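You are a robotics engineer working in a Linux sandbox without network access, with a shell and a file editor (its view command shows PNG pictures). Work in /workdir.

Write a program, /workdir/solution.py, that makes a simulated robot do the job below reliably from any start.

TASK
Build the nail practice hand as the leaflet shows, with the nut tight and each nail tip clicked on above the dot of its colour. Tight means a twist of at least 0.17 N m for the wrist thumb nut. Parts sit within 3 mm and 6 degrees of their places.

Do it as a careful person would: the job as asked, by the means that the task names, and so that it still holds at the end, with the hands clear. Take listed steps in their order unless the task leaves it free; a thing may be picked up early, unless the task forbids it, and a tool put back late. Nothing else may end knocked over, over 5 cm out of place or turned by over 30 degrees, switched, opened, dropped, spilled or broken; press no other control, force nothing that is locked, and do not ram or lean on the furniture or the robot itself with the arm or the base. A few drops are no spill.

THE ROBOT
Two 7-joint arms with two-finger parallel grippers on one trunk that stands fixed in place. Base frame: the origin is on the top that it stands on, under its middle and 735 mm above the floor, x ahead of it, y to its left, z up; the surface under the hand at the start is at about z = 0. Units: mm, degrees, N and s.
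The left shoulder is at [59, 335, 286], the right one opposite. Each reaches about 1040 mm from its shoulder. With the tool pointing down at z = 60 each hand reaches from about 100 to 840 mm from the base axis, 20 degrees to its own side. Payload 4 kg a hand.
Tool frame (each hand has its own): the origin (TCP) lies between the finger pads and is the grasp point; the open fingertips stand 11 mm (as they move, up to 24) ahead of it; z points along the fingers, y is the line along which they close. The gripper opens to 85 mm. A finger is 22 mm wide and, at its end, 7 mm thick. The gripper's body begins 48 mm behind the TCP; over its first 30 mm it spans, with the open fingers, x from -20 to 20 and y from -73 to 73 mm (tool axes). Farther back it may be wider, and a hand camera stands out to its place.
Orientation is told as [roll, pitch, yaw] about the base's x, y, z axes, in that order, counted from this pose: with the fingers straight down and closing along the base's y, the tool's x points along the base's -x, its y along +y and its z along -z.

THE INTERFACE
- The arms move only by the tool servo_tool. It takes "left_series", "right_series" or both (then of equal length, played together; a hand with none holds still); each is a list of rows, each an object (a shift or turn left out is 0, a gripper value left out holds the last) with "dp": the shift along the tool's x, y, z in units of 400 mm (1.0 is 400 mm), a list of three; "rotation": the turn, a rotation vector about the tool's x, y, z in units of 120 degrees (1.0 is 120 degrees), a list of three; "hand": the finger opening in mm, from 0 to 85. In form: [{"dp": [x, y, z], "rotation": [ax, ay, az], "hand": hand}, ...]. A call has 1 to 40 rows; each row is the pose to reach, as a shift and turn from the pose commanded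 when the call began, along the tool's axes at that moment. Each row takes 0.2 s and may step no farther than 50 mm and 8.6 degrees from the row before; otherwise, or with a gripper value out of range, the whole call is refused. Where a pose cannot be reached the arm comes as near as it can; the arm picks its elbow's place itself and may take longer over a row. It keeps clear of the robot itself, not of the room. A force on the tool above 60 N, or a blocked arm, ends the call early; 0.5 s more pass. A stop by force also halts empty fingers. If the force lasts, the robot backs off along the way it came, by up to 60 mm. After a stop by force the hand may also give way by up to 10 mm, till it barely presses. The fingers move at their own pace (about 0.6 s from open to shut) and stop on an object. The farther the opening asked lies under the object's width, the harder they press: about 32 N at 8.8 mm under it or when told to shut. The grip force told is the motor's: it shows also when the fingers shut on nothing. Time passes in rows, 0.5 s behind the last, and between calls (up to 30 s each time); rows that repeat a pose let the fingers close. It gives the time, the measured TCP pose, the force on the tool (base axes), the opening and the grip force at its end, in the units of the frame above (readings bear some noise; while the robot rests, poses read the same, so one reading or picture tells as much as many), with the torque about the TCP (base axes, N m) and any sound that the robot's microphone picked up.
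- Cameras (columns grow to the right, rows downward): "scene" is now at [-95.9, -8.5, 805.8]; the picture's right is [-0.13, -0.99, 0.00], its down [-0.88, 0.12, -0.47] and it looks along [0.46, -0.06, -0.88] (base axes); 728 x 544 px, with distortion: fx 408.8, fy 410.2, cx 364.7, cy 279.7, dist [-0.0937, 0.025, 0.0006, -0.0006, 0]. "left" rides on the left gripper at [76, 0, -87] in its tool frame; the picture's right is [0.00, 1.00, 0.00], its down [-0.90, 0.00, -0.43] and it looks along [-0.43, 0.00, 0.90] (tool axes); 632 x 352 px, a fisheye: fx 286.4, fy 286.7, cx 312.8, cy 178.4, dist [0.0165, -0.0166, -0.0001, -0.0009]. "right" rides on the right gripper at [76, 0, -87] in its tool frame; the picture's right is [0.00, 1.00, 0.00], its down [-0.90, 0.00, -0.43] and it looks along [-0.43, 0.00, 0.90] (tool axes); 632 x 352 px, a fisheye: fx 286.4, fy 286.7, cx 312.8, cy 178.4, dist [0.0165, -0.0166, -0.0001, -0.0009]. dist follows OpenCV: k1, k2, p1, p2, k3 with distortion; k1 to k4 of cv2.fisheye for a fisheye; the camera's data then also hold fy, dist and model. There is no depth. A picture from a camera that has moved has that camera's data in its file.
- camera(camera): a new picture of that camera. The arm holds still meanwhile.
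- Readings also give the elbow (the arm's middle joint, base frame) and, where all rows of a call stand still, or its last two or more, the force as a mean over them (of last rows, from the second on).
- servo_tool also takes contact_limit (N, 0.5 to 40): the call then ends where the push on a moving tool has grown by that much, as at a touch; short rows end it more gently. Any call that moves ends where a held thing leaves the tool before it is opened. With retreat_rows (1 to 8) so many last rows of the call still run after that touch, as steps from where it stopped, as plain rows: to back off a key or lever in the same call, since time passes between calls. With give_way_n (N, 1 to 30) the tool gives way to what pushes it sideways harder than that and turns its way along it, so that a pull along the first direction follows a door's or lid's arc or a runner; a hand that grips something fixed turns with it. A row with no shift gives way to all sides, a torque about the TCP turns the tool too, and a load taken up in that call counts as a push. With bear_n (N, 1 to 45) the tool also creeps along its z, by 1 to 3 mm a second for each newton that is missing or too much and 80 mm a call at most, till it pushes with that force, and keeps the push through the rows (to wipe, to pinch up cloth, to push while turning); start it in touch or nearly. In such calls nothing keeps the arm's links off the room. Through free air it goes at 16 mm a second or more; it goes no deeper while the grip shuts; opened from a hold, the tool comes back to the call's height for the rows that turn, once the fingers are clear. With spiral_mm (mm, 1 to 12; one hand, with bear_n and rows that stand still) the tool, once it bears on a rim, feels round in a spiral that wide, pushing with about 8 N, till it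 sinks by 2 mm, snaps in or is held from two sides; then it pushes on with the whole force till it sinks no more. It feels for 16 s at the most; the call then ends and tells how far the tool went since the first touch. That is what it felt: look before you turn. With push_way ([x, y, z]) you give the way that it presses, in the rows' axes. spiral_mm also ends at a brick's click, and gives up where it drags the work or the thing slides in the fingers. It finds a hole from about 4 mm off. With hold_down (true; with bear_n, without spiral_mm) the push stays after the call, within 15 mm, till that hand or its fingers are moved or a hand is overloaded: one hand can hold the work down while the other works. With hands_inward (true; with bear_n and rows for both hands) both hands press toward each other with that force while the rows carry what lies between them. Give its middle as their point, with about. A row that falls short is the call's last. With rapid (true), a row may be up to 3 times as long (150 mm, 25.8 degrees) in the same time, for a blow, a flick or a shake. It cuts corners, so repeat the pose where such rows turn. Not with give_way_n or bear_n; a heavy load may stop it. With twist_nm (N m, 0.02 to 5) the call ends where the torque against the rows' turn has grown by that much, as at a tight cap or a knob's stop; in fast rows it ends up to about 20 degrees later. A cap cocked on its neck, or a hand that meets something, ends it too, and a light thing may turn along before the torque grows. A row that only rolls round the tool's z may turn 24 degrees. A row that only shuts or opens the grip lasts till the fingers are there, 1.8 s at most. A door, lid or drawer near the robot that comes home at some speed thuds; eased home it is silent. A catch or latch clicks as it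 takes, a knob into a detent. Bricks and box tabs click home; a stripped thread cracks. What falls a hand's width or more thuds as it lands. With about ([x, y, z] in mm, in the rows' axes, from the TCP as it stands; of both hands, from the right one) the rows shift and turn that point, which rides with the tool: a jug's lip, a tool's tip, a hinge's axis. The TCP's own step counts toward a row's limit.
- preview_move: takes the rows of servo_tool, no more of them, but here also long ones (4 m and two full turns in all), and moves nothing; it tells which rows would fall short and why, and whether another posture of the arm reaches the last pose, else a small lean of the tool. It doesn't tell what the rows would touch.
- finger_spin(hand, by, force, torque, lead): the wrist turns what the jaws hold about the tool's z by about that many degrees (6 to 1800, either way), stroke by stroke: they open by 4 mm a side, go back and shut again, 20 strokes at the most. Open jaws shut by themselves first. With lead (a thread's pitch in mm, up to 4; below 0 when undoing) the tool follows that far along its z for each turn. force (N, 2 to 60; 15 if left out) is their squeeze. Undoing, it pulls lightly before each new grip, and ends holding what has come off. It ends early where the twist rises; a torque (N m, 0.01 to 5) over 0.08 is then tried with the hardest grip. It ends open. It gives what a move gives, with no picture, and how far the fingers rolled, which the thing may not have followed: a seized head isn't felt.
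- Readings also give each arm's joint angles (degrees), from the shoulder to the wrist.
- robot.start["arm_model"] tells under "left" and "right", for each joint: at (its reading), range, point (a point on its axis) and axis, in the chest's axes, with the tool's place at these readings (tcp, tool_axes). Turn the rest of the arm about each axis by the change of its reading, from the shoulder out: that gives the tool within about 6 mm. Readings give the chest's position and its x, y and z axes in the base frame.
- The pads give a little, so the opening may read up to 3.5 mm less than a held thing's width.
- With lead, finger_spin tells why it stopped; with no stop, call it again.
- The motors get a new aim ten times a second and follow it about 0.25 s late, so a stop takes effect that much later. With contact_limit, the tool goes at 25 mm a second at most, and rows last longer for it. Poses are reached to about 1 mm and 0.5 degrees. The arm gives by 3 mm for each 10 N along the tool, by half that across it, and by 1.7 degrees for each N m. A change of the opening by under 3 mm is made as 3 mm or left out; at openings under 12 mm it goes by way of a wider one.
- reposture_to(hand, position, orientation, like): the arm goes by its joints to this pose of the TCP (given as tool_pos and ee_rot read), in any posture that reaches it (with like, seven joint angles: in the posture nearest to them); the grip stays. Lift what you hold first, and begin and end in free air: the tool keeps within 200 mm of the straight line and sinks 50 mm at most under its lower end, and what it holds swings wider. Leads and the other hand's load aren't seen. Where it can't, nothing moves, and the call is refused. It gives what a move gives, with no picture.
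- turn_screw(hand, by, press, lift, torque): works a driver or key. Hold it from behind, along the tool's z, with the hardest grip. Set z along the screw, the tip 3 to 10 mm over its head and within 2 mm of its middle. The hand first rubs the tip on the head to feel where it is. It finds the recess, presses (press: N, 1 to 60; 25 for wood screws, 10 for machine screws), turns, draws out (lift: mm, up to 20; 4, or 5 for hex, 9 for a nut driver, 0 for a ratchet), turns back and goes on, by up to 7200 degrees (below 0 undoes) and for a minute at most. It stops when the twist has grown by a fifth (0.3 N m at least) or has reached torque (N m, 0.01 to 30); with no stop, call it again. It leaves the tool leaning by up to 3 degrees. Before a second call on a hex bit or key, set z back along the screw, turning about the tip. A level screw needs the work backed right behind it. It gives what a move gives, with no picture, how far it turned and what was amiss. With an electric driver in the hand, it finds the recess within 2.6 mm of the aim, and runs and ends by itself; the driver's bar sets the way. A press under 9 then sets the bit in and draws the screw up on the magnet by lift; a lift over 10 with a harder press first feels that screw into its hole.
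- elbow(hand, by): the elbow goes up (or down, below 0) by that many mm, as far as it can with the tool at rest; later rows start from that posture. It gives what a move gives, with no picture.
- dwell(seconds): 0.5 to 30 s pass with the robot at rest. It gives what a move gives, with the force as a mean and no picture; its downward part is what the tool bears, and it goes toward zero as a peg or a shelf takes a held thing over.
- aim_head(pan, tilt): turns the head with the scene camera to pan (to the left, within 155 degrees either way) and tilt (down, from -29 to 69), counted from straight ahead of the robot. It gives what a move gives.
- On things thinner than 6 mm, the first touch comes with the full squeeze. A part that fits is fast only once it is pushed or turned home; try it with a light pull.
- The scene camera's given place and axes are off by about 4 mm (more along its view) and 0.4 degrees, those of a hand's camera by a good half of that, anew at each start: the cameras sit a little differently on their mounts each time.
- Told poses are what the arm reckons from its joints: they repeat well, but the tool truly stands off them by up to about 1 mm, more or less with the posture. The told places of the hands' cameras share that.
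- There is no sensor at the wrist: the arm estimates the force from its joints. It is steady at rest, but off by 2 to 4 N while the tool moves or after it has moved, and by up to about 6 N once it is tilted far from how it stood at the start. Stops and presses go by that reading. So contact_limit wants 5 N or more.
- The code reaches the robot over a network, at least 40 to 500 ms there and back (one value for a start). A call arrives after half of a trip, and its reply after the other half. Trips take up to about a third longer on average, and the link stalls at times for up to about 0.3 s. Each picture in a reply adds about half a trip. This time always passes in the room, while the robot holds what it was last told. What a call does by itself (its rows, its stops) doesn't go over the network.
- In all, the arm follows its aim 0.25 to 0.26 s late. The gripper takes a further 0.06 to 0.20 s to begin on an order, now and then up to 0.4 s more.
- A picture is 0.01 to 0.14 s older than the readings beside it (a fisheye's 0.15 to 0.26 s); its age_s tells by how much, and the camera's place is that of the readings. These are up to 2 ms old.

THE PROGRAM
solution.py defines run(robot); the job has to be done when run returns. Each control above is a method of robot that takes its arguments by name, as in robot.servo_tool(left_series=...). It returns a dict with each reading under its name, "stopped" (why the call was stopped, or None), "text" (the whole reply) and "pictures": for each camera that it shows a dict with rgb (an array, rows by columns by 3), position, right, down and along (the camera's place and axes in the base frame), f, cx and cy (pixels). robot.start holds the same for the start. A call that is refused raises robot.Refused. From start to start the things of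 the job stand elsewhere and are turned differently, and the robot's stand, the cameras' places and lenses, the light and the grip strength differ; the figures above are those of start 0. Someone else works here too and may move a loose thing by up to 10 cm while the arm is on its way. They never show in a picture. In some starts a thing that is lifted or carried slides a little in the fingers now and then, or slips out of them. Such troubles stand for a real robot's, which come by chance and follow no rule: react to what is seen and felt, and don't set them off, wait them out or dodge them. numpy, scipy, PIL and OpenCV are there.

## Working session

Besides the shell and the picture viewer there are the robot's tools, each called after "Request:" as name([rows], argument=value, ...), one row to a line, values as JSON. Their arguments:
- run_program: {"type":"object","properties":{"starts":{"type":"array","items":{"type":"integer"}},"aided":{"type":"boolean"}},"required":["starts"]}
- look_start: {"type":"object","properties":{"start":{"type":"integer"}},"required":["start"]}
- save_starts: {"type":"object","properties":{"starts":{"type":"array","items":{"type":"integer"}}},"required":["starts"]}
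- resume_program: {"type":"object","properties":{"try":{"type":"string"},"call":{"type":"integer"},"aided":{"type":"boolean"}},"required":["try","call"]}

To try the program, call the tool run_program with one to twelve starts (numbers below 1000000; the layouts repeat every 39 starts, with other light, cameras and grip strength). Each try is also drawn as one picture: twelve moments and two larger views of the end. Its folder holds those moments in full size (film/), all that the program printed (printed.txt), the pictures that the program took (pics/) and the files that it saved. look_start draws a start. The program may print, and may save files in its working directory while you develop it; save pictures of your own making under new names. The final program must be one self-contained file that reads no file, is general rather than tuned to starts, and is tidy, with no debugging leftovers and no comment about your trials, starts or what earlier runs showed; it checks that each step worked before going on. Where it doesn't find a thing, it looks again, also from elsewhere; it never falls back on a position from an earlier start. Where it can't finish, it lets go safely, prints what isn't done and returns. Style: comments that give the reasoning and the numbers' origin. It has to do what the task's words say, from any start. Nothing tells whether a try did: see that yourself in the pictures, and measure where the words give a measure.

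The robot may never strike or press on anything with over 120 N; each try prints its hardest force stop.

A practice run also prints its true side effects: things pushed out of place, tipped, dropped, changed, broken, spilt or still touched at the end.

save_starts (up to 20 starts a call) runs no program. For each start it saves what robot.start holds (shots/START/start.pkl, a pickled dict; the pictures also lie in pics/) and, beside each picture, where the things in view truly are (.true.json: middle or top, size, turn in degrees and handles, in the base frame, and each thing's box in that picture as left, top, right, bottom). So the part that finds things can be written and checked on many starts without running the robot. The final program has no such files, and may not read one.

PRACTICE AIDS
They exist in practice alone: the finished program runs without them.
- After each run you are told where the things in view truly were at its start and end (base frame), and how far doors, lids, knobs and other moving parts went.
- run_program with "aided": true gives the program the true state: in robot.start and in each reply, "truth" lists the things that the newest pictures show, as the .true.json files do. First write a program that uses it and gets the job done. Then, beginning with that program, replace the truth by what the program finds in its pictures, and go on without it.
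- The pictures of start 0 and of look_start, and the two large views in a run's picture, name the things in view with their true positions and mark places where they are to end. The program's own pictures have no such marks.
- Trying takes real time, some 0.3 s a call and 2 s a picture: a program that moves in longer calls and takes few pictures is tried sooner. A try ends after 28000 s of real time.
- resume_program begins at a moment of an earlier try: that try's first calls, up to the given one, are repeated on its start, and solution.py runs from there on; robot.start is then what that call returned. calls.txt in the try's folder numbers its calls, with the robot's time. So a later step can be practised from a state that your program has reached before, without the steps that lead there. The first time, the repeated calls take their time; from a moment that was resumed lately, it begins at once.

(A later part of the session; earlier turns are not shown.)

```bash
cd /workdir; cat src/70_skills.py; cat dev/wrap.py; cat dev/x3.py
```

```text
# --------------------------------------------------------------------------
# Handling the loose parts
# --------------------------------------------------------------------------
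HOVER = 40.0  # over a hold: the pads clear the parts, and the camera still sees them large
STIFF_ALONG, STIFF_ACROSS = 3.3, 6.7  # N a millimetre, of the arm along and across the tool


def locate(cell, part, hold, opening):
    """Measure a loose part closely, and end hovering over the hold."""
    if not hold.arm.calibrated:
        cell.calibrate(hold.arm)
    pictures = cell.two_views(hold.arm, (part.pose * hold.tool).raised(HOVER), part.pose.out(points_of(part.kind)), opening)
    return remeasure(cell, part, pictures)


def remeasure(cell, part, pictures):
    ground = flat(*part.pose.p[:2], cell.ground(part.pose.p), part.pose.yaw)
    size = np.ptp(points_of(part.kind)[:, 0])
    rough = cell.measure(pictures, part.kind, ground, level_spread(6, turn=12), reach=3 + size / 12, but=part)
    found = cell.measure(pictures, part.kind, flat(*rough.pose.p[:2], ground.p[2], rough.pose.yaw),
                         level_spread(3, height=1.0), reach=3, but=part)
    print("located", part.kind, show(found.pose), f"{found.match:.2f} {found.seen:.2f} {found.scatter:.2f}", tru(part.kind, part.pose.p))  # DEV
    if found.match < 0.5:
        raise Trouble(f"the {part.kind} is not where it was")
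    part.pose = flat(*found.pose.p, found.pose.yaw)


def lower(arm, goal, limit=8.0):
    """Go down to the goal till something is met. Gives the height left to go."""
    if arm.aim.p[2] - goal.p[2] > 22:
        arm.line(goal.raised(16), contact_limit=limit + 6, step=20.0)
    if arm.pose.p[2] - goal.p[2] < 22:
        arm.line(goal, step=4.0, rest=1, contact_limit=limit)
    return arm.pose.p[2] - goal.p[2]


def withdraw(arm, height=HOVER):
    arm.line(arm.pose.raised(height), rest=1, step=15.0)


def pick(cell, part, hold):
    """Take a part in one hand, and measure how it sits there."""
    arm = hold.arm

    def widest_play():
        return next((play for play in (14, 10, 6) if jaw_gap(cell, part, part.pose * hold.tool, hold.width, play) > 1.5), 6)

    locate(cell, part, hold, min(hold.width + widest_play(), WIDE_OPEN))
    arm.set_jaws(min(hold.width + widest_play(), WIDE_OPEN))
    tool = part.pose * hold.tool
    if lower(arm, tool) > 1.5:
        raise Trouble(f"the jaws don't get down beside the {part.kind}")
    print("  at grip", tool.step_to(arm.pose), arm.force)  # DEV
    arm.follow([arm.aim] * 3, opening=max(hold.width - 15, 0), pressing=True)
    if abs(arm.opening - hold.width) > 2.5:
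        raise Trouble(f"the jaws closed to {arm.opening} mm on the {part.kind}")
    # Closing shifts and turns the part only toward the middle between the jaws.
    found = cell.measure([cell.photo(arm)], part.kind, part.pose, [0.5, 2, 0.05, 0.05, 0.05, 4], reach=3, but=part,
                         axes=turn_z(arm.pose.yaw))
    print("  gripped", arm.opening, arm.reading("gripper_force"), part.pose.step_to(found.pose), f"{found.match:.2f}")  # DEV
    cell.loose.remove(part)
    arm.held, arm.grip, part.pose = part, arm.opening, arm.pose.inverse() * found.pose
    arm.line(arm.aim.raised(HOVER), step=12.0)
    arm.check_grip()


def in_hand(cell, arm, picture):
    """Measure the held part anew. It may have slid along the pads, or swung between them."""
    part, solids = arm.held, SHAPES[arm.held.kind]
    picture, guess, axes = picture.without(solids), arm.pose * part.pose, turn_z(arm.pose.yaw)
    found = fit([picture], solids, guess, [0.4, 0.6, 0.2, 0.5, 1.0, 1.0], reach=2, axes=axes)
    slid = fit([picture], solids, guess, [5, 1, 2, 1, 8, 2], reach=8, axes=axes)
    slid = fit([picture], solids, slid.pose, [2, 1, 1, 1, 4, 1], reach=2.5, axes=axes)
    for f in (found, slid): d = guess.step_to(f.pose); print("  in hand", d[:3] @ axes, d[3:] @ axes, f"{f.match:.2f} {f.seen:.2f} {f.scatter:.2f}", show(f.pose), tru(part.kind, guess.p))  # DEV
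    if slid.match > found.match + 0.12:
        found = slid
    part.pose = arm.pose.inverse() * found.pose
    return found


def let_go(arm, play=8.0):
    """Open the jaws a little; gives the part, with its pose in the base frame."""
    part, tool = arm.held, arm.pose
    arm.follow([tool] * 3, opening=min(arm.grip + play, WIDE_OPEN), pressing=True)
    arm.held, part.pose = None, tool * part.pose
    return part


def put_down(cell, arm, pose):
    cell.go(arm, pose.raised(HOVER) * arm.held.pose.inverse())
    in_hand(cell, arm, cell.photo(arm))
    lower(arm, pose.raised(-1.5) * arm.held.pose.inverse(), limit=6.0)
    part = let_go(arm, 10.0)
    part.pose = flat(*part.pose.p[:2], pose.p[2], part.pose.yaw)
    cell.loose.append(part)
    withdraw(arm)


def press_on(arm, tool, depth=2.5):
    """Set the jaws' ends on a top and lean on it lightly. Gives how much higher than expected it was met."""
    lower(arm, tool.raised(-6), limit=5.0)
    met = arm.pose.p[2] - tool.p[2]
    arm.line(arm.aim.raised(-depth), pressing=True, rest=2)
    return met


def slide(cell, errand, hold, steps):
    """Slide a part by pressing on it: the pads hold on it better than it does on the ground."""
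    part, arm = errand.part, hold.arm
    locate(cell, part, hold, hold.width)
    start = part.pose
    free = arm.force
    met = press_on(arm, start * hold.tool)
    print("  pressed", round(met, 1), arm.force - free)  # DEV
    if abs(met) > 3.5:
        raise Trouble(f"the top of the {part.kind} is not at its height")
    pressed = start.inverse() * arm.aim
    goal = flat(*steps[-1].p[:2], start.p[2], steps[-1].yaw)
    arm.follow([pose * pressed for pose in between(start, goal, 6.0, 3.5, most=38) + [goal] * 2], pressing=True)
    print("  slid", start.step_to(goal), arm.force - free)  # DEV
    part.pose = goal
    withdraw(arm)
    remeasure(cell, part, [cell.photo(arm)])


# --------------------------------------------------------------------------
# Putting the parts on
# --------------------------------------------------------------------------
def sight_seat(cell, arm, hover, seat, base, focus):
    """Where the seat truly is; `base` is the built part that carries it, None for the rest's own pins."""
    pictures = cell.two_views(arm, hover, (cell.rest * seat).out(focus))
    before = cell.rest
    rest = cell.check_rest(pictures)
    print("  rest", show(rest.pose), f"{rest.match:.2f} {rest.seen:.2f}", tru("practice hand rest", before.p))  # DEV
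    if np.linalg.norm(cell.rest.p - before.p) > 12 or abs(wrap(cell.rest.yaw - before.yaw)) > 5:
        raise Trouble("the rest has been moved")
    if base is None:
        return rest.pose * seat, pictures[-1]
    # On their pins and in their cradles the parts have about a millimetre of play.
    found = cell.measure(pictures, base.kind, rest.pose * base.pose, level_spread(1.0, turn=1.0), reach=2.5, but=base)
    print("  base", base.kind, (rest.pose * base.pose).step_to(found.pose), f"{found.match:.2f} {found.seen:.2f}")  # DEV
    return found.pose * base.pose.inverse() * seat, pictures[-1]


def hover_over(cell, arm, seat):
    target = cell.rest * seat
    return target.raised(CARRY_HEIGHT - target.p[2]) * arm.held.pose.inverse()


def tries_round(radius):
    """Sideways offsets to try in turn when a part misses its peg."""
    return [np.zeros(3)] * 2 + [radius * ring * toward(angle + 45 * ring) for ring in (1, 2) for angle in (45, 225, 135, 315)]


def mount(cell, arm, seat, base, focus, depth):
    """Lower the held part onto pins or a peg that enter it by `depth`."""
    for offset in tries_round(1.1):
        target, picture = sight_seat(cell, arm, hover_over(cell, arm, seat), seat, base, focus)
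        arm.check_grip()
        in_hand(cell, arm, picture)
        tool = target.shifted(offset) * arm.held.pose.inverse()
        arm.line(tool.raised(depth + 4), rest=1)
        free = arm.force
        short = lower(arm, tool.raised(-2.5)) - 2.5
        print("  down", round(short, 1), tool.step_to(arm.pose), arm.force - free, arm.reading("ft_torque"))  # DEV
        if short < 1.8:
            break
        arm.line(arm.aim.raised(depth + 6))
    else:
        raise Trouble(f"the {arm.held.kind} doesn't go on")


def leave_built(cell, arm, seat):
    part = let_go(arm, 7.0)
    part.pose = seat
    cell.built.append(part)
    withdraw(arm)
    picture = cell.photo(arm)
    found = cell.measure([picture], part.kind, cell.rest * seat, level_spread(2, height=1.0, turn=3), reach=3, but=part)
    print("  left", part.kind, (cell.rest * seat).step_to(found.pose), f"{found.match:.2f} {found.seen:.2f}", tru(part.kind, found.pose.p), "wanted", show(cell.rest * seat))  # DEV
    return part


class Clamp:
    """The back between both hands. `frame` is the pose that they are told to hold it at."""

    def __init__(self, cell, part, holds):
        self.cell, self.part, self.holds, self.frame = cell, part, holds, part.pose
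        self.arms = [hold.arm for hold in holds]
        middles = [hold.tool.out((0, 0, fingertip_reach(hold.width))) * (1, 1, 0) for hold in holds]
        inward = (middles[1] - middles[0]) / np.linalg.norm(middles[1] - middles[0])
        self.inward, self.gap = [inward, -inward], 7.0

    def tools(self, frame, gap):
        return [frame * hold.tool.shifted(-gap * way) for hold, way in zip(self.holds, self.inward)]

    def move(self, frame, gap=None, step=12.0, **options):
        frames = between(self.frame, frame, step, 3.0)
        gaps = np.linspace(self.gap, self.gap if gap is None else gap, len(frames) + 1)[1:]
        rows = [self.tools(*pair) for pair in zip(frames, gaps)]
        self.frame, self.gap = frame, gaps[-1]
        for k in range(0, len(rows), 30):
            piece = rows[k:k + 30] + rows[k:k + 30][-1:] * 3
            series = {f"{arm.side}_series": arm.rows(poses) for arm, poses in zip(self.arms, zip(*piece))}
            stopped = self.cell.call("servo_tool", **series, **options)["stopped"]
            for arm, tool in zip(self.arms, piece[-1]):
                arm.aim = arm.pose if stopped else tool
            if stopped:
                raise Trouble(f"the hands were stopped round the back: {stopped}")
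        print("  clamp", show(frame), round(self.gap, 1), *[(arm.aim.step_to(arm.pose), arm.force) for arm in self.arms])  # DEV

    def squeeze(self):
        return np.mean([-(arm.force - free) @ (self.frame.R @ way) for arm, free, way in zip(self.arms, self.free, self.inward)])

    def take(self):
        (lead, mate), cell, part = self.arms, self.cell, self.part
        locate(cell, part, self.holds[0], CLAMP_OPENING)
        self.frame = part.pose.raised(HOVER)
        near, far = self.tools(self.frame, self.gap)
        lead.line(near)
        mate.travel(self.tools(self.frame.raised(25), 30.0)[1], CLAMP_OPENING)
        mate.line(far)
        self.move(part.pose.raised(14))
        self.move(part.pose, step=4.0, contact_limit=10)
        self.free = [arm.force for arm in self.arms]
        self.move(self.frame, gap=0.0)
        for _ in range(4):
            missing = 20.0 - self.squeeze()
            print("  squeeze", round(self.squeeze(), 1))  # DEV
            if missing < 4:
                break
            self.move(self.frame, gap=self.gap - max(missing / STIFF_ACROSS, 1.2))
        found = cell.measure([cell.photo(lead)], "back", part.pose, level_spread(2, height=0.05, turn=3), reach=4, but=part)
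        print("  clamped", part.pose.step_to(found.pose), f"{found.match:.2f} {found.seen:.2f}")  # DEV
        cell.loose.remove(part)
        lead.held, part.pose = part, lead.pose.inverse() * found.pose

    def sight(self):
        """The back's true pose now."""
        lead = self.arms[0]
        picture = self.cell.photo(lead)
        found = fit([picture.without(SHAPES["back"])], SHAPES["back"], lead.pose * self.part.pose, [1, 1, 1, 1, 1, 1], reach=4)
        print("  back", (lead.pose * self.part.pose).step_to(found.pose), f"{found.match:.2f} {found.seen:.2f} squeeze {self.squeeze():.0f}", show(found.pose), tru("back", found.pose.p))  # DEV
        return found, picture


def mount_back(cell, part, holds, seat):
    lead, clamp = holds[0].arm, Clamp(cell, part, holds)
    if not lead.calibrated:
        cell.calibrate(lead)
    hover = carry_poses(part.pose, cell.rest * seat)[-1] * holds[0].tool
    target = sight_seat(cell, lead, hover, seat, None, np.c_[PIN_HOLES, (0, 0)])[0]
    clamp.take()
    path = carry_poses(clamp.frame, target)
    clamp.move(path[0])
    clamp.sight()
    clamp.move(path[-1])
    for height in (CARRY_HEIGHT - 4, STUD_TOP - 7, GUIDE_TOP - 5):
        found, picture = clamp.sight()
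        clamp.move(target.raised(height - target.p[2]) * found.pose.inverse() * clamp.frame, step=3.0)
    clamp.sight()
    clamp.move(clamp.frame, gap=7.0)
    lead.held, part.pose = None, seat
    cell.built.append(part)
    clamp.move(clamp.frame.raised(60))
    cell.photo(lead); print("  left", tru("back", target.p), show(target))  # DEV


# ---- dev wrapper: records every call ----
import pickle as _pk, time as _tm, traceback as _tb
KIND={'palm piece':'palm','hand back piece':'back','wrist thumb nut':'nut','practice thumb':'thumb','practice finger':'finger','practice long finger':'long finger','practice little finger':'little finger',**{c+' nail tip':c+' tip' for c in('red','pink','purple','teal','white')}}
def tpose(t): return flat(t['centre'][0],t['centre'][1],t['foot_top_z'][0],t['yaw'])
class _Rec:
    def __init__(s,robot):
        s.r=robot;s.start=robot.start;s.Refused=robot.Refused;s.log=[];s.truth=robot.start.get('truth');s.keep('start',{},robot.start)
    def keep(s,name,kw,r):
        r=dict(r)
        if r.get('pictures'): r['pictures']={c:{**{k:v for k,v in P.items() if k!='rgb'},'png':cv2.imencode('.png',P['rgb'])[1]} for c,P in r['pictures'].items()}
        if r.get('truth'): s.truth=r['truth']
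        s.log.append((name,kw,r))
    def __getattr__(s,name):
        def f(**kw):
            try: r=getattr(s.r,name)(**kw)
            except s.Refused as e:
                s.log.append((name,kw,{'refused':str(e)}));print('REFUSED',name,e);raise
            s.keep(name,kw,r)
            extra=[l for l in r['text'].split('\n') if not l.startswith(('t:','left_','right_','chest','head pan','truth','left joints allow','right joints allow'))]
            if extra and name!='camera': print(f'  [{len(s.log)-1}]',name,' / '.join(extra)[:400])
            return r
        return f
_run=run
def run(robot):
    global REC
    REC=rec=_Rec(robot);t0=_tm.time();np.set_printoptions(precision=1,suppress=True,linewidth=160)
    try: _run(rec)
    except Exception: print(_tb.format_exc())
    finally:
        print('calls',len(rec.log),'real',round(_tm.time()-t0),'cpu',round(_tm.process_time()),'t',[r['t'] for _,_,r in rec.log if 't' in r][-1]);_pk.dump(rec.log,open('log.pkl','wb'))
def show(p): return f'{p.p.round(1)} yaw {p.yaw:.1f} tilt {p.tilt:.1f}'
def tru(kind,near):
    c=[t for t in REC.truth or [] if KIND.get(t['name'],t['name'])==kind]
    if not c: return ''
    t=min(c,key=lambda t:np.linalg.norm(np.array(t['centre'])-near));return f"T{[int(v) for v in t['centre'][:2]]} z{t['foot_top_z'][0]:.0f} yaw {t['yaw']:.0f} tilt {t['tilt']}"
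def resurvey(cell):
    for arm in cell.arms: arm.park()
    r=cell.robot.camera(camera='scene');T=list(r['truth'])
    if cell.rest is None: T+=cell.robot.start['truth']
    first=lambda n:[tpose(t) for t in T if t['name']==n][0]
    cell.rest=first('practice hand rest')
    if cell.leaflet is None:
        cell.leaflet=first('practice hand leaflet');cell.trays=find_trays(Picture(r['pictures']['scene']),cell.rest)
    for tray,name in zip(cell.trays,('palm parts tray','finger parts tray')):
        if any(t['name']==name for t in T): tray.pose=first(name)
    seen=[]
    for t in T:
        if t['name'] in KIND and t['foot_top_z'][0]<13 and all(np.linalg.norm(p.pose.p-tpose(t).p)>3 for p in seen): seen.append(Part(KIND[t['name']],tpose(t)))
    cell.loose=seen+[p for p in cell.loose if not any(q.kind==p.kind for q in seen)]
    cell.mark_bounds()
def fetch(cell,kind,seat):
    for k in range(8):
        part=[p for p in cell.loose if p.kind==kind][0];E=Errand(cell,part,seat)
        cost,holds=E.direct(part.pose,2.0)
        if holds: return part,holds
        H=usable(cell,part,part.pose,E.pinches,margin=2.0);so=H and E.stopover(H[:8])
        if so: print('STAGE',kind);pick(cell,part,so[0]);put_down(cell,so[0].arm,so[1]);continue
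        goal=E.slide_goal();st=goal and E.stroke(goal)
        if not st: raise Trouble('stuck')
        print('SLIDE',kind,st[0].arm.side,heading_and_lean(part.pose*st[0].tool));slide(cell,E,*st)
    raise Trouble('too many rounds')
def tip_test(cell,arm,seat,base,k):
    target,picture=sight_seat(cell,arm,hover_over(cell,arm,seat),seat,base,np.zeros((1,3)));in_hand(cell,arm,picture)
    way=[(1,0),(-1,0),(0,1),(0,-1),(0,0)][k]
    for d in (2.5,2,1.5,1,.5,0,-.5,-1):
        tool=(target*flat(way[0]*d,way[1]*d,0,0 if k<4 else 4*d))*arm.held.pose.inverse()
        arm.line(tool.raised(7),rest=2);free=arm.force;e=tool.raised(7).step_to(arm.pose)
        arm.line(tool.raised(-2.5),step=2.0,rest=3,pressing=True);snap='snap' in cell.readings['text'];z=arm.pose.p[2]-tool.p[2];f=arm.force-free
        if not snap:
            arm.line(tool.raised(-5),step=2.0,rest=3,pressing=True);snap='snap' in cell.readings['text']
        print('  peck',way,d,'err',(e[:3]@target.R)[:2],f'z {z:.1f}',f@target.R,f'then z {arm.pose.p[2]-tool.p[2]:.1f}',(arm.force-free)@target.R,'SNAP' if snap else '')
        if snap: return
def step(cell,kind,seat,base,focus,depth,k=0):
    for attempt in range(3):
        try:
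            print('==',kind,len(REC.log));part,holds=fetch(cell,kind,seat);arm=holds[0].arm
            print(' holds',[(h.arm.side,np.round(heading_and_lean(part.pose*h.tool))) for h in holds])
            if kind=='back': mount_back(cell,part,holds,seat);return part
            pick(cell,part,holds[0])
            if kind=='nut':
                top=seat.raised(STUD_TOP-seat.p[2])
                target,picture=sight_seat(cell,arm,hover_over(cell,arm,seat),top,None,np.zeros((1,3)));in_hand(cell,arm,picture);print(' nut in tool',arm.held.pose.p)
                tool=target*arm.held.pose.inverse();arm.line(tool.raised(4),rest=1);free=arm.force
                print(' nut down',lower(arm,tool.raised(-14),6)-14,arm.force-free);cell.photo(arm);print(tru('nut',target.p),len(REC.log))
                for j in range(4):
                    r=arm.command('finger_spin',by=1800,force=20,torque=0.22,lead=1.0);cell.photo(arm);print(arm.pose.p,arm.force-free,tru('nut',target.p),tru('practice hand rest',target.p))
                    if 'twist' in r['text'] or 'tight' in r['text']: break
            elif 'tip' in kind: tip_test(cell,arm,seat,base,k)
            else: mount(cell,arm,seat,base,np.array(focus,float).reshape(-1,3),depth)
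            return leave_built(cell,arm,seat)
        except Trouble as t:
            print('TROUBLE',t)
            if kind=='back' and attempt: raise
            for arm in cell.arms:
                if arm.held and arm.opening>arm.grip-3 and kind!='back':
                    put_down(cell,arm,min(Errand(cell,arm.held,seat).spots(),key=lambda p:arm.discomfort((p*arm.held.pose.inverse()))-cell.gap(p.out(footprint(kind)))*3+np.linalg.norm(p.p-arm.pose.p)/100))
                elif arm.held: arm.held=None
                elif arm.pose.p[2]<100: arm.set_jaws(min(arm.opening+6,85));withdraw(arm)
            resurvey(cell)
def run(robot):
    cell=Cell(robot);resurvey(cell)
    palm=step(cell,'palm',PALM_ON_REST,None,np.c_[PIN_HOLES,[0,0]],STUD_TOP-REST_TOP)
    fingers={}
    for k in (4,1,0,3,2):
        kind,peg,direction,dot=DIGITS[k]
        fingers[k]=step(cell,kind,PALM_ON_REST*flat(*peg,LEDGE,direction)*flat(*-ring_of(kind)),palm,[ring_of(kind),tenon_of(kind)],PEG_TOP-LEDGE)
    step(cell,'back',PALM_ON_REST.raised(BLOCK_TOP),None,None,0)
    step(cell,'nut',PALM_ON_REST*flat(*PIN_HOLES[1],BLOCK_TOP+BACK_TOP),None,None,0)
    for k,c in enumerate(('red','white','pink','purple','teal')):
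        f=fingers[k]
        if f: step(cell,c+' tip',f.pose*flat(0,tenon_of(f.kind)[1]-SOCKET,NAIL_BED),f,None,0,k)
    for arm in cell.arms: arm.park()
```

```bash
cd /workdir; ls runs; ls dev
```

```text
002_start1
004_start1
005_start1
006_start1
007_start0
007_start1
008_start0
008_start1
009_start1
010_start10
010_start11
010_start12
010_start13
010_start2
010_start3
010_start4
010_start5
010_start6
010_start7
010_start8
010_start9
011_start10
011_start5
012_start5
013_start10
014_start10
015_start10
016_start10
017_start10
017_start3
017_start6
017_start8
_a.py
_b.py
avg.py
ba.py
ba2.py
cal.py
collect.py
data.py
geo.py
kin.py
lay.py
leaf.py
lib.py
lib0.py
lib1.py
m1.py
m2.py
m3.py
m4.py
m5.py
restv.py
sf2.py
sf3.py
sf4.py
sf5.py
sf6.py
shapefit.py
t_hand.py
t_plan.py
t_scene.py
t_tip.py
th.sh
tipset.py
v1.py
v2.py
v3.py
wrap.py
x1.py
x2.py
x3.py
xbase.py
```

View /workdir/start0/pics/000_scene.png

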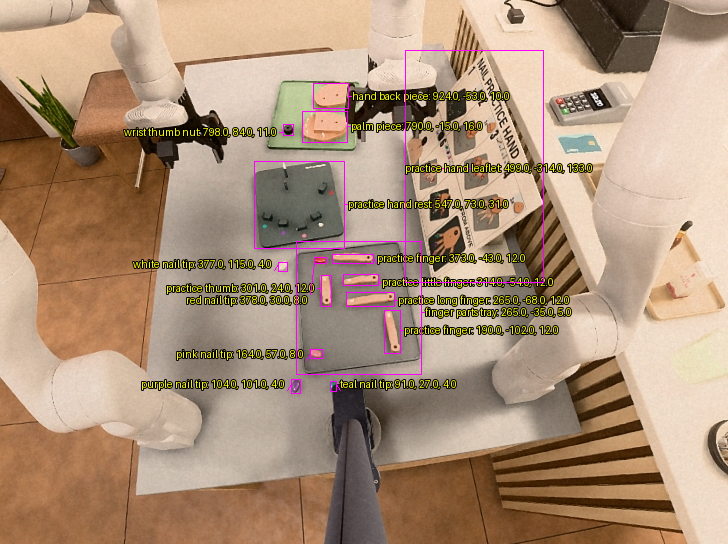

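```bash
cd /workdir; grep -n "" runs/017_start10/printed.txt | sed -n '1,400p' | cut -c1-230 | grep -v "  rest \|in hand" | tail -150
```

```text
57:  down 0.9 [ 0.2  0.8  0.9 -0.1 -0.1 -0.1] [-0.1 -1.2  6.4] [0.1 0.1 0. ]
58:  left finger [ 0.3  0.7  1.1 -0.   0.   0.5] 0.55 1.00 T[243, 238] z26 yaw -100 tilt 0 wanted [242.3 237.7  26. ] yaw -99.9 tilt 0.0
59:== long finger 150
60: holds [('right', array([0., 0.]))]
61:located long finger [367.8 -84.9   4.7] yaw -89.8 tilt 0.0 0.89 1.00 0.44 T[368, -85] z4 yaw -90 tilt 0
62:  at grip [ 0.3  0.3 -0.2  0.3 -0.2  0.1] [ 0.4 -0.7  2.1]
63:  gripped 17.6 34.7 [-0.   0.6  0.   0.   0.   0.2] 0.94
65:  base palm [ 0.3  0.4  0.1 -0.   0.   0.1] 0.79 0.21
68:  [168] servo_tool stopped in row 6 (right hand): the force on the tool changed by as much as was asked; the commanded pose now lies on the row's line, as far along as the tool got
69:  down 1.1 [-0.1 -0.1  1.1  0.1  0.2 -0.2] [1.1 1.2 0.9] [-0.   0.1  0.2]
70:  left long finger [-0.4 -0.1  1.  -0.   0.  -0.3] 0.54 1.00 T[232, 206] z26 yaw -86 tilt 0 wanted [231.7 205.7  26. ] yaw -84.8 tilt 0.0
71:== back 172
72:SLIDE back left (np.float64(-88.0), np.float64(0.0))
73:located back [361.4 567.6   3.5] yaw -88.0 tilt 0.0 0.88 0.93 0.43 T[361, 568] z4 yaw -88 tilt 0
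74:  [181] servo_tool stopped in row 5 (left hand): the force on the tool changed by as much as was asked; the commanded pose now lies on the row's line, as far along as the tool got
75:  pressed 0.7 [-1.4 -1.8  7.5]
76:  slid [-14.4 -83.6   0.    0.    0.   -0. ] [-0.8  3.5  8.6]
77:located back [346.4 483.6   4. ] yaw -88.3 tilt 0.0 0.95 0.86 0.32 T[347, 485] z4 yaw -88 tilt 0
78: holds [('right', array([77., 20.])), ('left', array([ 77., -10.]))]
80:located back [346.7 485.2   3.5] yaw -87.8 tilt 0.0 0.87 0.95 0.44 T[347, 485] z4 yaw -88 tilt 0
81:  clamp [346.7 485.2  17.5] yaw -87.8 tilt 0.0 7.0 (array([-0.2,  0.4,  0.4, -0. , -0.1,  0.2]), array([-0.3, -0.6,  1.5])) (array([ 0.4, -0.4,  0.1,  0.1,  0.1,  0. ]), array([ 0.8, -0.1,  2. ]))
82:  clamp [346.7 485.2   3.5] yaw -87.8 tilt 0.0 7.0 (array([-0.2, -0.4,  0.2, -0. , -0.1,  0.2]), array([-0.3, -0.4,  2.3])) (array([ 0.5, -0.3,  0.7,  0.1,  0.1, -0.1]), array([-0.4, -0.4,  2.1]))
83:  clamp [346.7 485.2   3.5] yaw -87.8 tilt 0.0 0.0 (array([-0.1,  0.1, -0.3, -0. , -0.1,  0.2]), array([-0.3, -1.4,  1.9])) (array([ 0.6,  0.4,  0.8, -0.2, -0.1, -0. ]), array([0.3, 1.4, 0.3]))
84:  squeeze 1.4
85:  clamp [346.7 485.2   3.5] yaw -87.8 tilt 0.0 -2.8 (array([-0. , -2.3, -0.5, -0.4, -0. ,  0.2]), array([-1.5, -6.3,  3.2])) (array([ 1.4,  2.7,  0.8,  0.2, -0.4,  0.1]), array([ 1.2,  6.2, -1. ]))
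86:  squeeze 6.4
87:  clamp [346.7 485.2   3.5] yaw -87.8 tilt 0.0 -4.8 (array([-0.4, -3.9, -0.6, -0.7,  0.1,  0.2]), array([ -2. , -10.3,   5.1])) (array([ 1.8,  4.8,  0.6,  0.5, -0.5,  0.1]), array([ 1.9,  8.2, -0.4]))
88:  squeeze 9.4
89:  clamp [346.7 485.2   3.5] yaw -87.8 tilt 0.0 -6.4 (array([-0.8, -4.7, -0.6, -0.9,  0.1,  0.1]), array([ -2.8, -12.5,   5.2])) (array([ 2.5,  6.6,  1. ,  0.8, -0.6,  0.2]), array([ 2.1, 11.5, -0.6]))
90:  squeeze 12.2
91:  clamp [346.7 485.2   3.5] yaw -87.8 tilt 0.0 -7.6 (array([-1.2, -5.8, -0.6, -0.9,  0.1,  0.2]), array([ -3.3, -14. ,   5.5])) (array([ 2.5,  7.8,  1. ,  0.9, -0.6,  0.2]), array([ 2.8, 12.3, -0.8]))
92:  clamped [ 0.6  1.5 -0.  -0.   0.   0.7] 0.86 0.89
93:  clamp [346.7 485.2  70. ] yaw -87.8 tilt 0.0 -7.6 (array([-1.3, -5.9, -5.5, -1.3,  0.4,  0.2]), array([ -4.1, -12. ,  -0.3])) (array([ 2.3,  7.3,  1.7,  0.9, -0.6,  0.2]), array([ 3.8, 12.8, -1.3]))
94:  back [ 0.3  0.7  3.   2.1 -0.3  0.1] 0.71 0.84 squeeze 13 [347.4 487.1  67.5] yaw -87.1 tilt 1.6 T[347, 486] z65 yaw -87 tilt 4
95:  clamp [324.  214.1  70. ] yaw -90.7 tilt 0.0 -7.6 (array([-2.1, -8.3, -3.6, -1.7,  0.4,  0.2]), array([ -3. , -13.7,  -0.2])) (array([ 2.1,  4.8,  0.8,  0.8, -0.3,  0.3]), array([ 3.5, 15.4, -1.6]))
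96:  back [ 0.1  0.   2.   1.7  0.5 -0. ] 0.63 0.86 squeeze 15 [324.1 212.6  68. ] yaw -90.1 tilt 1.2 T[324, 212] z67 yaw -90 tilt 2
97:  clamp [324.  215.6  67.9] yaw -91.4 tilt 1.2 -7.6 (array([-1.4, -8.2, -3.9, -1.6,  0.7,  0.2]), array([ -4. , -14.8,   0. ])) (array([ 2.6,  5.1,  1.1,  0.6, -0.4,  0.1]), array([ 4. , 13.2, -0.9]))
98:  back [-0.1  0.6  2.4  1.8 -0.1  0. ] 0.67 0.86 squeeze 15 [324.4 214.9  65.9] yaw -90.6 tilt 0.4 T[324, 214] z64 yaw -91 tilt 2
99:  clamp [323.6 214.9  57. ] yaw -91.4 tilt 1.2 -7.6 (array([-1.5, -8.3, -3.4, -1.6,  0.7,  0.1]), array([ -4. , -14.4,   0.8])) (array([ 2.5,  4.9,  0.6,  0.5, -0.5,  0.4]), array([ 3.7, 13.2,  0.1]))
100:  back [-0.1  0.1  1.9  1.8 -0.1 -0.1] 0.73 0.86 squeeze 14 [324.2 213.4  55. ] yaw -90.9 tilt 0.1 T[324, 213] z54 yaw -91 tilt 1
101:  clamp [323.5 215.6  44.1] yaw -91.2 tilt 1.1 -7.6 (array([-1.9, -8.4, -3.3, -1.6,  0.6, -0.1]), array([ -4.2, -13.8,   1.2])) (array([ 3. ,  4.8,  0.4,  0.5, -0.5,  0.2]), array([ 3.2, 12. , -0.4]))
102:  back [ 0.2  0.2  2.1  1.4 -0.1 -0.3] 0.63 0.87 squeeze 13 [324.2 214.   42.3] yaw -91.2 tilt 0.3 T[324, 214] z42 yaw -91 tilt 1
103:  clamp [323.5 215.6  44.1] yaw -91.2 tilt 1.1 7.0 (array([ 1. ,  0.3,  0.8, -0.3,  0.3, -0. ]), array([-0.7, -0.5,  0.7])) (array([-0.3, -0.5,  0.6, -0.1, -0.1, -0.1]), array([-0.7, -2.4, -1.3]))
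104:  clamp [323.5 215.6 104.1] yaw -91.2 tilt 1.1 7.0 (array([ 1. ,  0.2,  0.8, -0.2,  0.1, -0.1]), array([-0.1, -0.9,  0.3])) (array([-0.2, -0.2,  0.8, -0.1, -0.1, -0.1]), array([ 0.6, -0.5, -1.1]))
105:  left T[324, 214] z38 yaw -92 tilt 0 [324.  214.1  36.9] yaw -90.7 tilt 0.0
106:== nut 225
107:STAGE nut
108:located nut [149.3 362.1  -0.2] yaw 113.9 tilt 0.0 0.94 1.00 0.35 T[150, 364] z0 yaw 120 tilt 0
109:  at grip [ 0.2 -0.2  0.5  0.  -0.3 -0.1] [-0.1 -1.   1.2]
110:  gripped 24.8 34.3 [-0.7 -1.6  0.   0.  -0.   0.3] 0.76
113: holds [('left', array([-148.,    0.]))]
114:located nut [320.5 445.6   4.2] yaw 128.2 tilt 0.0 0.88 1.00 0.46 T[320, 446] z4 yaw 127 tilt 0
115:  at grip [ 0.1 -0.2 -0.7  0.1 -0.1 -0. ] [-0.3 -0.7  0.8]
116:  gripped 24.5 34.9 [ 0.2 -0.2  0.  -0.   0.  -0.5] 0.92
120: nut in tool [-0.2  1.  26. ]
121:  [263] servo_tool stopped in row 3 (left hand): the force on the tool changed by as much as was asked; the commanded pose now lies on the row's line, as far along as the tool got
122: nut down 1.4179052142414719 [-0.6  0.1  0.6]
123:T[360, 219] z61 yaw -91 tilt 1 265
124:  [265] finger_spin fingers rolled: 430.0 / strokes: 3 / stopped: the grip shut on nothing
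125:[361.8 218.7  87.6] [-0.2 -0.9 -0.6] T[367, 206] z45 yaw -69 tilt 90 T[277, 203] z0 yaw -91 tilt 0
126:  [267] finger_spin fingers rolled: 180.0 / strokes: 2 / stopped: the grip shut on nothing
127:[357.6 217.   85.3] [-0.3  0.3  0. ] T[323, 221] z45 yaw 100 tilt 91 T[277, 203] z0 yaw -91 tilt 0
128:  [269] finger_spin fingers rolled: 16.0 / strokes: 2 / stopped: it turns too hard, or the strokes slip, at about 0.07 N m
129:[355.9 216.9  86.3] [ 0.3  0.  -1.8] T[324, 221] z45 yaw 100 tilt 91 T[277, 203] z0 yaw -91 tilt 0
130:  [271] finger_spin fingers rolled: 0.0 / strokes: 0 / stopped: the jaws are shut, and hold nothing
131:[355.9 216.9  86.3] [ 0.4  0.  -1.9] T[324, 221] z45 yaw 100 tilt 91 T[277, 203] z0 yaw -91 tilt 0
132:  left nut [-1.4 -1.5 -0.2  0.  -0.   0. ] 0.12 1.00 T[322, 225] z46 yaw 98 tilt 92 wanted [359.3 217.8  50. ] yaw -90.6 tilt 0.0
133:== red tip 276
134: holds [('left', array([47., 10.]))]
135:located red tip [ 240.6 -112.2    4.1] yaw -43.2 tilt 0.0 0.98 1.00 0.21 T[241, -112] z4 yaw -43 tilt 0
136:  at grip [ 0.4  0.5 -0.4  0.  -0.  -0.2] [ 0.2 -0.7  0.3]
137:  [285] servo_tool stopped in row 3 (left hand): the held thing left the tool; the commanded pose is now the measured one
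138:TROUBLE the jaws closed to 0.0 mm on the red tip
139:== red tip 291
140: holds [('left', array([36.,  0.]))]
141:located red tip [ 247.7 -115.1    4.2] yaw -53.9 tilt 0.0 0.98 1.00 0.23 T[248, -115] z4 yaw -54 tilt 0
142:  at grip [-0.1 -0.5 -0.3 -0.   0.2 -0.1] [0.3 0.7 1.1]
143:  gripped 14.0 34.6 [ 1.1 -1.1 -0.  -0.   0.  -0.3] 0.87
145:  base thumb [ 0.3  0.1  0.4 -0.   0.  -0.1] 0.92 0.51
148:  peck (1, 0) 2.5 err [-0.3  0.8] z 2.6 [-3.1  1.  14.4] then z 2.6 [-4.3  1.3 22.4] 
149:  peck (1, 0) 2 err [-0.1 -0.6] z 2.4 [-2.3  0.2 15.7] then z 2.4 [-2.  -0.6 20.6] 
150:  peck (1, 0) 1.5 err [-0.1  0.1] z 2.4 [-2.4 -0.  15.1] then z 2.4 [-3.4 -0.2 20.4] 
151:  peck (1, 0) 1 err [ 0.4 -0. ] z 2.7 [-0.9 -0.9 15.6] then z 2.7 [-1.9 -0.8 21. ] 
152:  [322] servo_tool heard: snap
153:  peck (1, 0) 0.5 err [0.5 0.3] z -0.1 [-0.1  1.7  7.7] then z -0.1 [-0.1  1.7  7.7] SNAP
154:  left red tip [-1.  -0.4  0.4 -0.   0.  -1.7] 0.98 1.00 T[291, 131] z37 yaw -37 tilt 0 wanted [291.9 130.3  36.5] yaw -34.9 tilt 0.0
155:== white tip 326
156: holds [('right', array([36.,  0.]))]
157:located white tip [274.  -67.8   3.9] yaw -53.8 tilt 0.0 0.95 1.00 0.33 T[274, -68] z4 yaw -54 tilt 0
158:  at grip [-0.3  0.1 -0.2 -0.1 -0.1  0.1] [ 1.4 -0.1  1.4]
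159:  gripped 14.0 34.8 [ 0.6 -0.4  0.  -0.   0.   0.3] 0.75
161:  base finger [ 0.1  0.1  0.6 -0.   0.  -1.5] 0.73 0.52
164:  peck (-1, 0) 2.5 err [-0.4 -0.1] z 2.7 [ 2.4 -1.1 10.1] then z 2.3 [ 3.5 -2.1 14.9] 
165:  peck (-1, 0) 2 err [ 0.3 -0.1] z 2.3 [ 2.6 -1.1 10.7] then z 2.3 [ 3.5 -1.8 14.4] 
166:  peck (-1, 0) 1.5 err [-0.3 -0.7] z 2.3 [ 2.  -0.8 10.4] then z 2.3 [ 2.8 -1.3 13.9] 
167:  peck (-1, 0) 1 err [ 0.4 -0.2] z 2.5 [ 1.7 -1.7 11.1] then z 2.5 [ 2.7 -2.5 14.7] 
168:  peck (-1, 0) 0.5 err [-0.   0.2] z 2.3 [ 2.5 -1.4 10.6] then z 2.2 [ 3.6 -2.1 14.2] 
169:  peck (-1, 0) 0 err [0.2 0.3] z 2.3 [ 2.3 -1.6 11.1] then z 2.3 [ 3.4 -2.4 14.7] 
170:  peck (-1, 0) -0.5 err [-0.3 -0.5] z 2.2 [ 1.6 -0.6 10.5] then z 2.2 [ 1.3 -1.2 13.7] 
171:  peck (-1, 0) -1 err [-0.4  0.2] z 2.1 [ 1.4 -1.4  8.8] then z 2.1 [ 1.7 -1.4 13.7] 
172:  left white tip [ 6.   1.1 -0.6  0.  -0.   1.3] 0.56 0.86 T[187, 166] z14 yaw 178 tilt 180 wanted [210.1 164.   36.5] yaw -70.0 tilt 0.0
173:== pink tip 372
174:SLIDE pink tip left (np.float64(157.0), np.float64(0.0))
175:located pink tip [235.6  14.1   5. ] yaw 156.8 tilt 0.0 0.96 1.00 0.30 T[236, 14] z4 yaw 157 tilt 0
176:  [382] servo_tool stopped in row 5 (left hand): the force on the tool changed by as much as was asked; the commanded pose now lies on the row's line, as far along as the tool got
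177:  pressed -1.6 [-2.  -1.2  7.7]
178:  slid [12.4 -0.1  0.   0.   0.   0.2] [-3.4 -1.3  3.4]
179:located pink tip [247.9  13.9   4.6] yaw 156.4 tilt 0.0 0.96 1.00 0.30 T[248, 14] z4 yaw 157 tilt 0
180: holds [('right', array([-114.,    0.]))]
181:located pink tip [248.5  14.5   4.5] yaw 157.6 tilt 0.0 0.87 1.00 0.43 T[248, 14] z4 yaw 157 tilt 0
182:  at grip [ 0.2  0.6  0.  -0.  -0.1  0.1] [ 0.5 -0.5  0. ]
183:  gripped 14.0 34.8 [-0.4 -0.5 -0.   0.  -0.   0.2] 0.86
185:  base long finger [-0.5  0.4  0.4 -0.   0.  -0.7] 0.76 0.65
188:  peck (0, 1) 2.5 err [ 0.3 -0.3] z 1.8 [2.  0.  7.7] then z 1.7 [ 2.2 -0.6 11.2] 
189:  peck (0, 1) 2 err [-0.3  0.6] z 1.8 [ 2.4 -0.3  8.4] then z 1.7 [ 2.6 -0.7 11.4] 
190:  [416] servo_tool heard: snap
191:  peck (0, 1) 1.5 err [ 0.2 -0.3] z 1.7 [ 0.8 -1.1  7.6] then z 0.7 [ 1.5 -1.1 10. ] SNAP
192:  left pink tip [-0.1 -1.   0.1  0.  -0.   1. ] 0.56 1.00 T[189, 202] z37 yaw -85 tilt 0 wanted [188.6 202.2  36.5] yaw -85.0 tilt 0.0
193:== purple tip 420
194: holds [('right', array([ 32., -10.]))]
195:located purple tip [ 267.5 -257.9   -0.5] yaw -58.5 tilt 0.0 0.95 1.00 0.32 T[267, -258] z0 yaw -58 tilt 0
196:  at grip [-0.1 -0.1  0.1 -0.1  0.  -0.1] [ 1.2 -0.9  0.8]
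197:  gripped 14.0 35.1 [ 0.1 -0.5  0.  -0.  -0.   0.1] 0.95
199:  base finger [-1.1  0.8  0.7  0.   0.  -0.8] 0.83 0.60
202:  peck (0, -1) 2.5 err [ 0.7 -0.2] z 2.5 [ 2.5 -0.4  7. ] then z 2.0 [ 3.7 -1.  10.3] 
203:  peck (0, -1) 2 err [ 0.4 -0.1] z 1.6 [ 2.8 -0.6  7.4] then z 1.2 [ 3.8 -0.8 10. ] 
204:  peck (0, -1) 1.5 err [ 0.3 -0.2] z 0.8 [-0.9 -0.6  4.6] then z 0.7 [ 0.9 -0.5  9.6] 
205:  peck (0, -1) 1 err [-0.1  0.1] z 0.3 [1.6 1.6 5.6] then z -0.0 [2.8 1.7 9.1] 
206:  peck (0, -1) 0.5 err [ 0.3 -0.2] z 0.3 [0.8 0.8 5.6] then z -0.0 [2.1 0.6 9.5] 
207:  peck (0, -1) 0 err [-0.1 -0.3] z 0.2 [ 1.9 -0.4  5.4] then z -0.1 [ 3.8 -0.2  9.4] 
208:  peck (0, -1) -0.5 err [-0.  -0.1] z 0.3 [ 1.5 -0.1  5.6] then z -0.0 [ 3.5 -0.2  9.6] 
209:  peck (0, -1) -1 err [-0.1 -0.2] z 0.5 [ 1.  -0.4  4.4] then z 0.3 [ 3.1 -0.3  8.9] 
210:  left purple tip [-0.2  1.6  0.2 -0.   0.  -2.1] 0.86 1.00 T[207, 246] z38 yaw -104 tilt 0 wanted [206.9 244.3  36.5] yaw -99.9 tilt 0.0
211:== teal tip 464
212:SLIDE teal tip left (np.float64(40.0), np.float64(0.0))
213:located teal tip [ 197.9 -223.6   -0.2] yaw 41.0 tilt 0.0 0.98 1.00 0.23 T[198, -223] z0 yaw 40 tilt 0
214:  [471] servo_tool stopped in row 5 (left hand): the force on the tool changed by as much as was asked; the commanded pose now lies on the row's line, as far along as the tool got
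215:  pressed -0.5 [1.  1.7 3.4]
216:  slid [-11.9  12.6   0.    0.    0.   -1. ] [ 2.5 -1.6  3.8]
217:located teal tip [ 186.9 -210.8   -0.3] yaw 39.9 tilt 0.0 0.98 1.00 0.24 T[187, -210] z0 yaw 40 tilt 0
218: holds [('left', array([130., -20.]))]
219:located teal tip [ 187.  -210.7   -0.5] yaw 39.5 tilt 0.0 0.94 1.00 0.36 T[187, -210] z0 yaw 40 tilt 0
220:  at grip [ 0.4 -0.3 -0.1  0.1  0.1 -0. ] [-0.5 -0.3  0.7]
221:  gripped 14.0 35.1 [ 0.1 -0.2  0.   0.   0.  -0.7] 0.88
223:  base little finger [-0.9  0.8  0.9  0.   0.  -1.7] 0.83 0.53
226:  peck (0, 0) 2.5 err [-0.1 -0.6] z 0.3 [ 1.9 -0.4 10.3] then z 0.2 [ 0.8 -0.1 16.4] 
227:  [501] servo_tool heard: snap
228:  peck (0, 0) 2 err [-0.4  0.1] z 1.9 [-0.8 -0.1 14.3] then z -1.4 [ 0.1  0.8 15.3] SNAP
229:  left teal tip [0.4 0.5 0.1 0.  0.  4.3] 0.93 0.91 T[234, 280] z37 yaw -112 tilt 0 wanted [233.2 278.9  36.5] yaw -117.1 tilt 0.0
230:calls 506 real 1536 cpu 34 t 842.8
```

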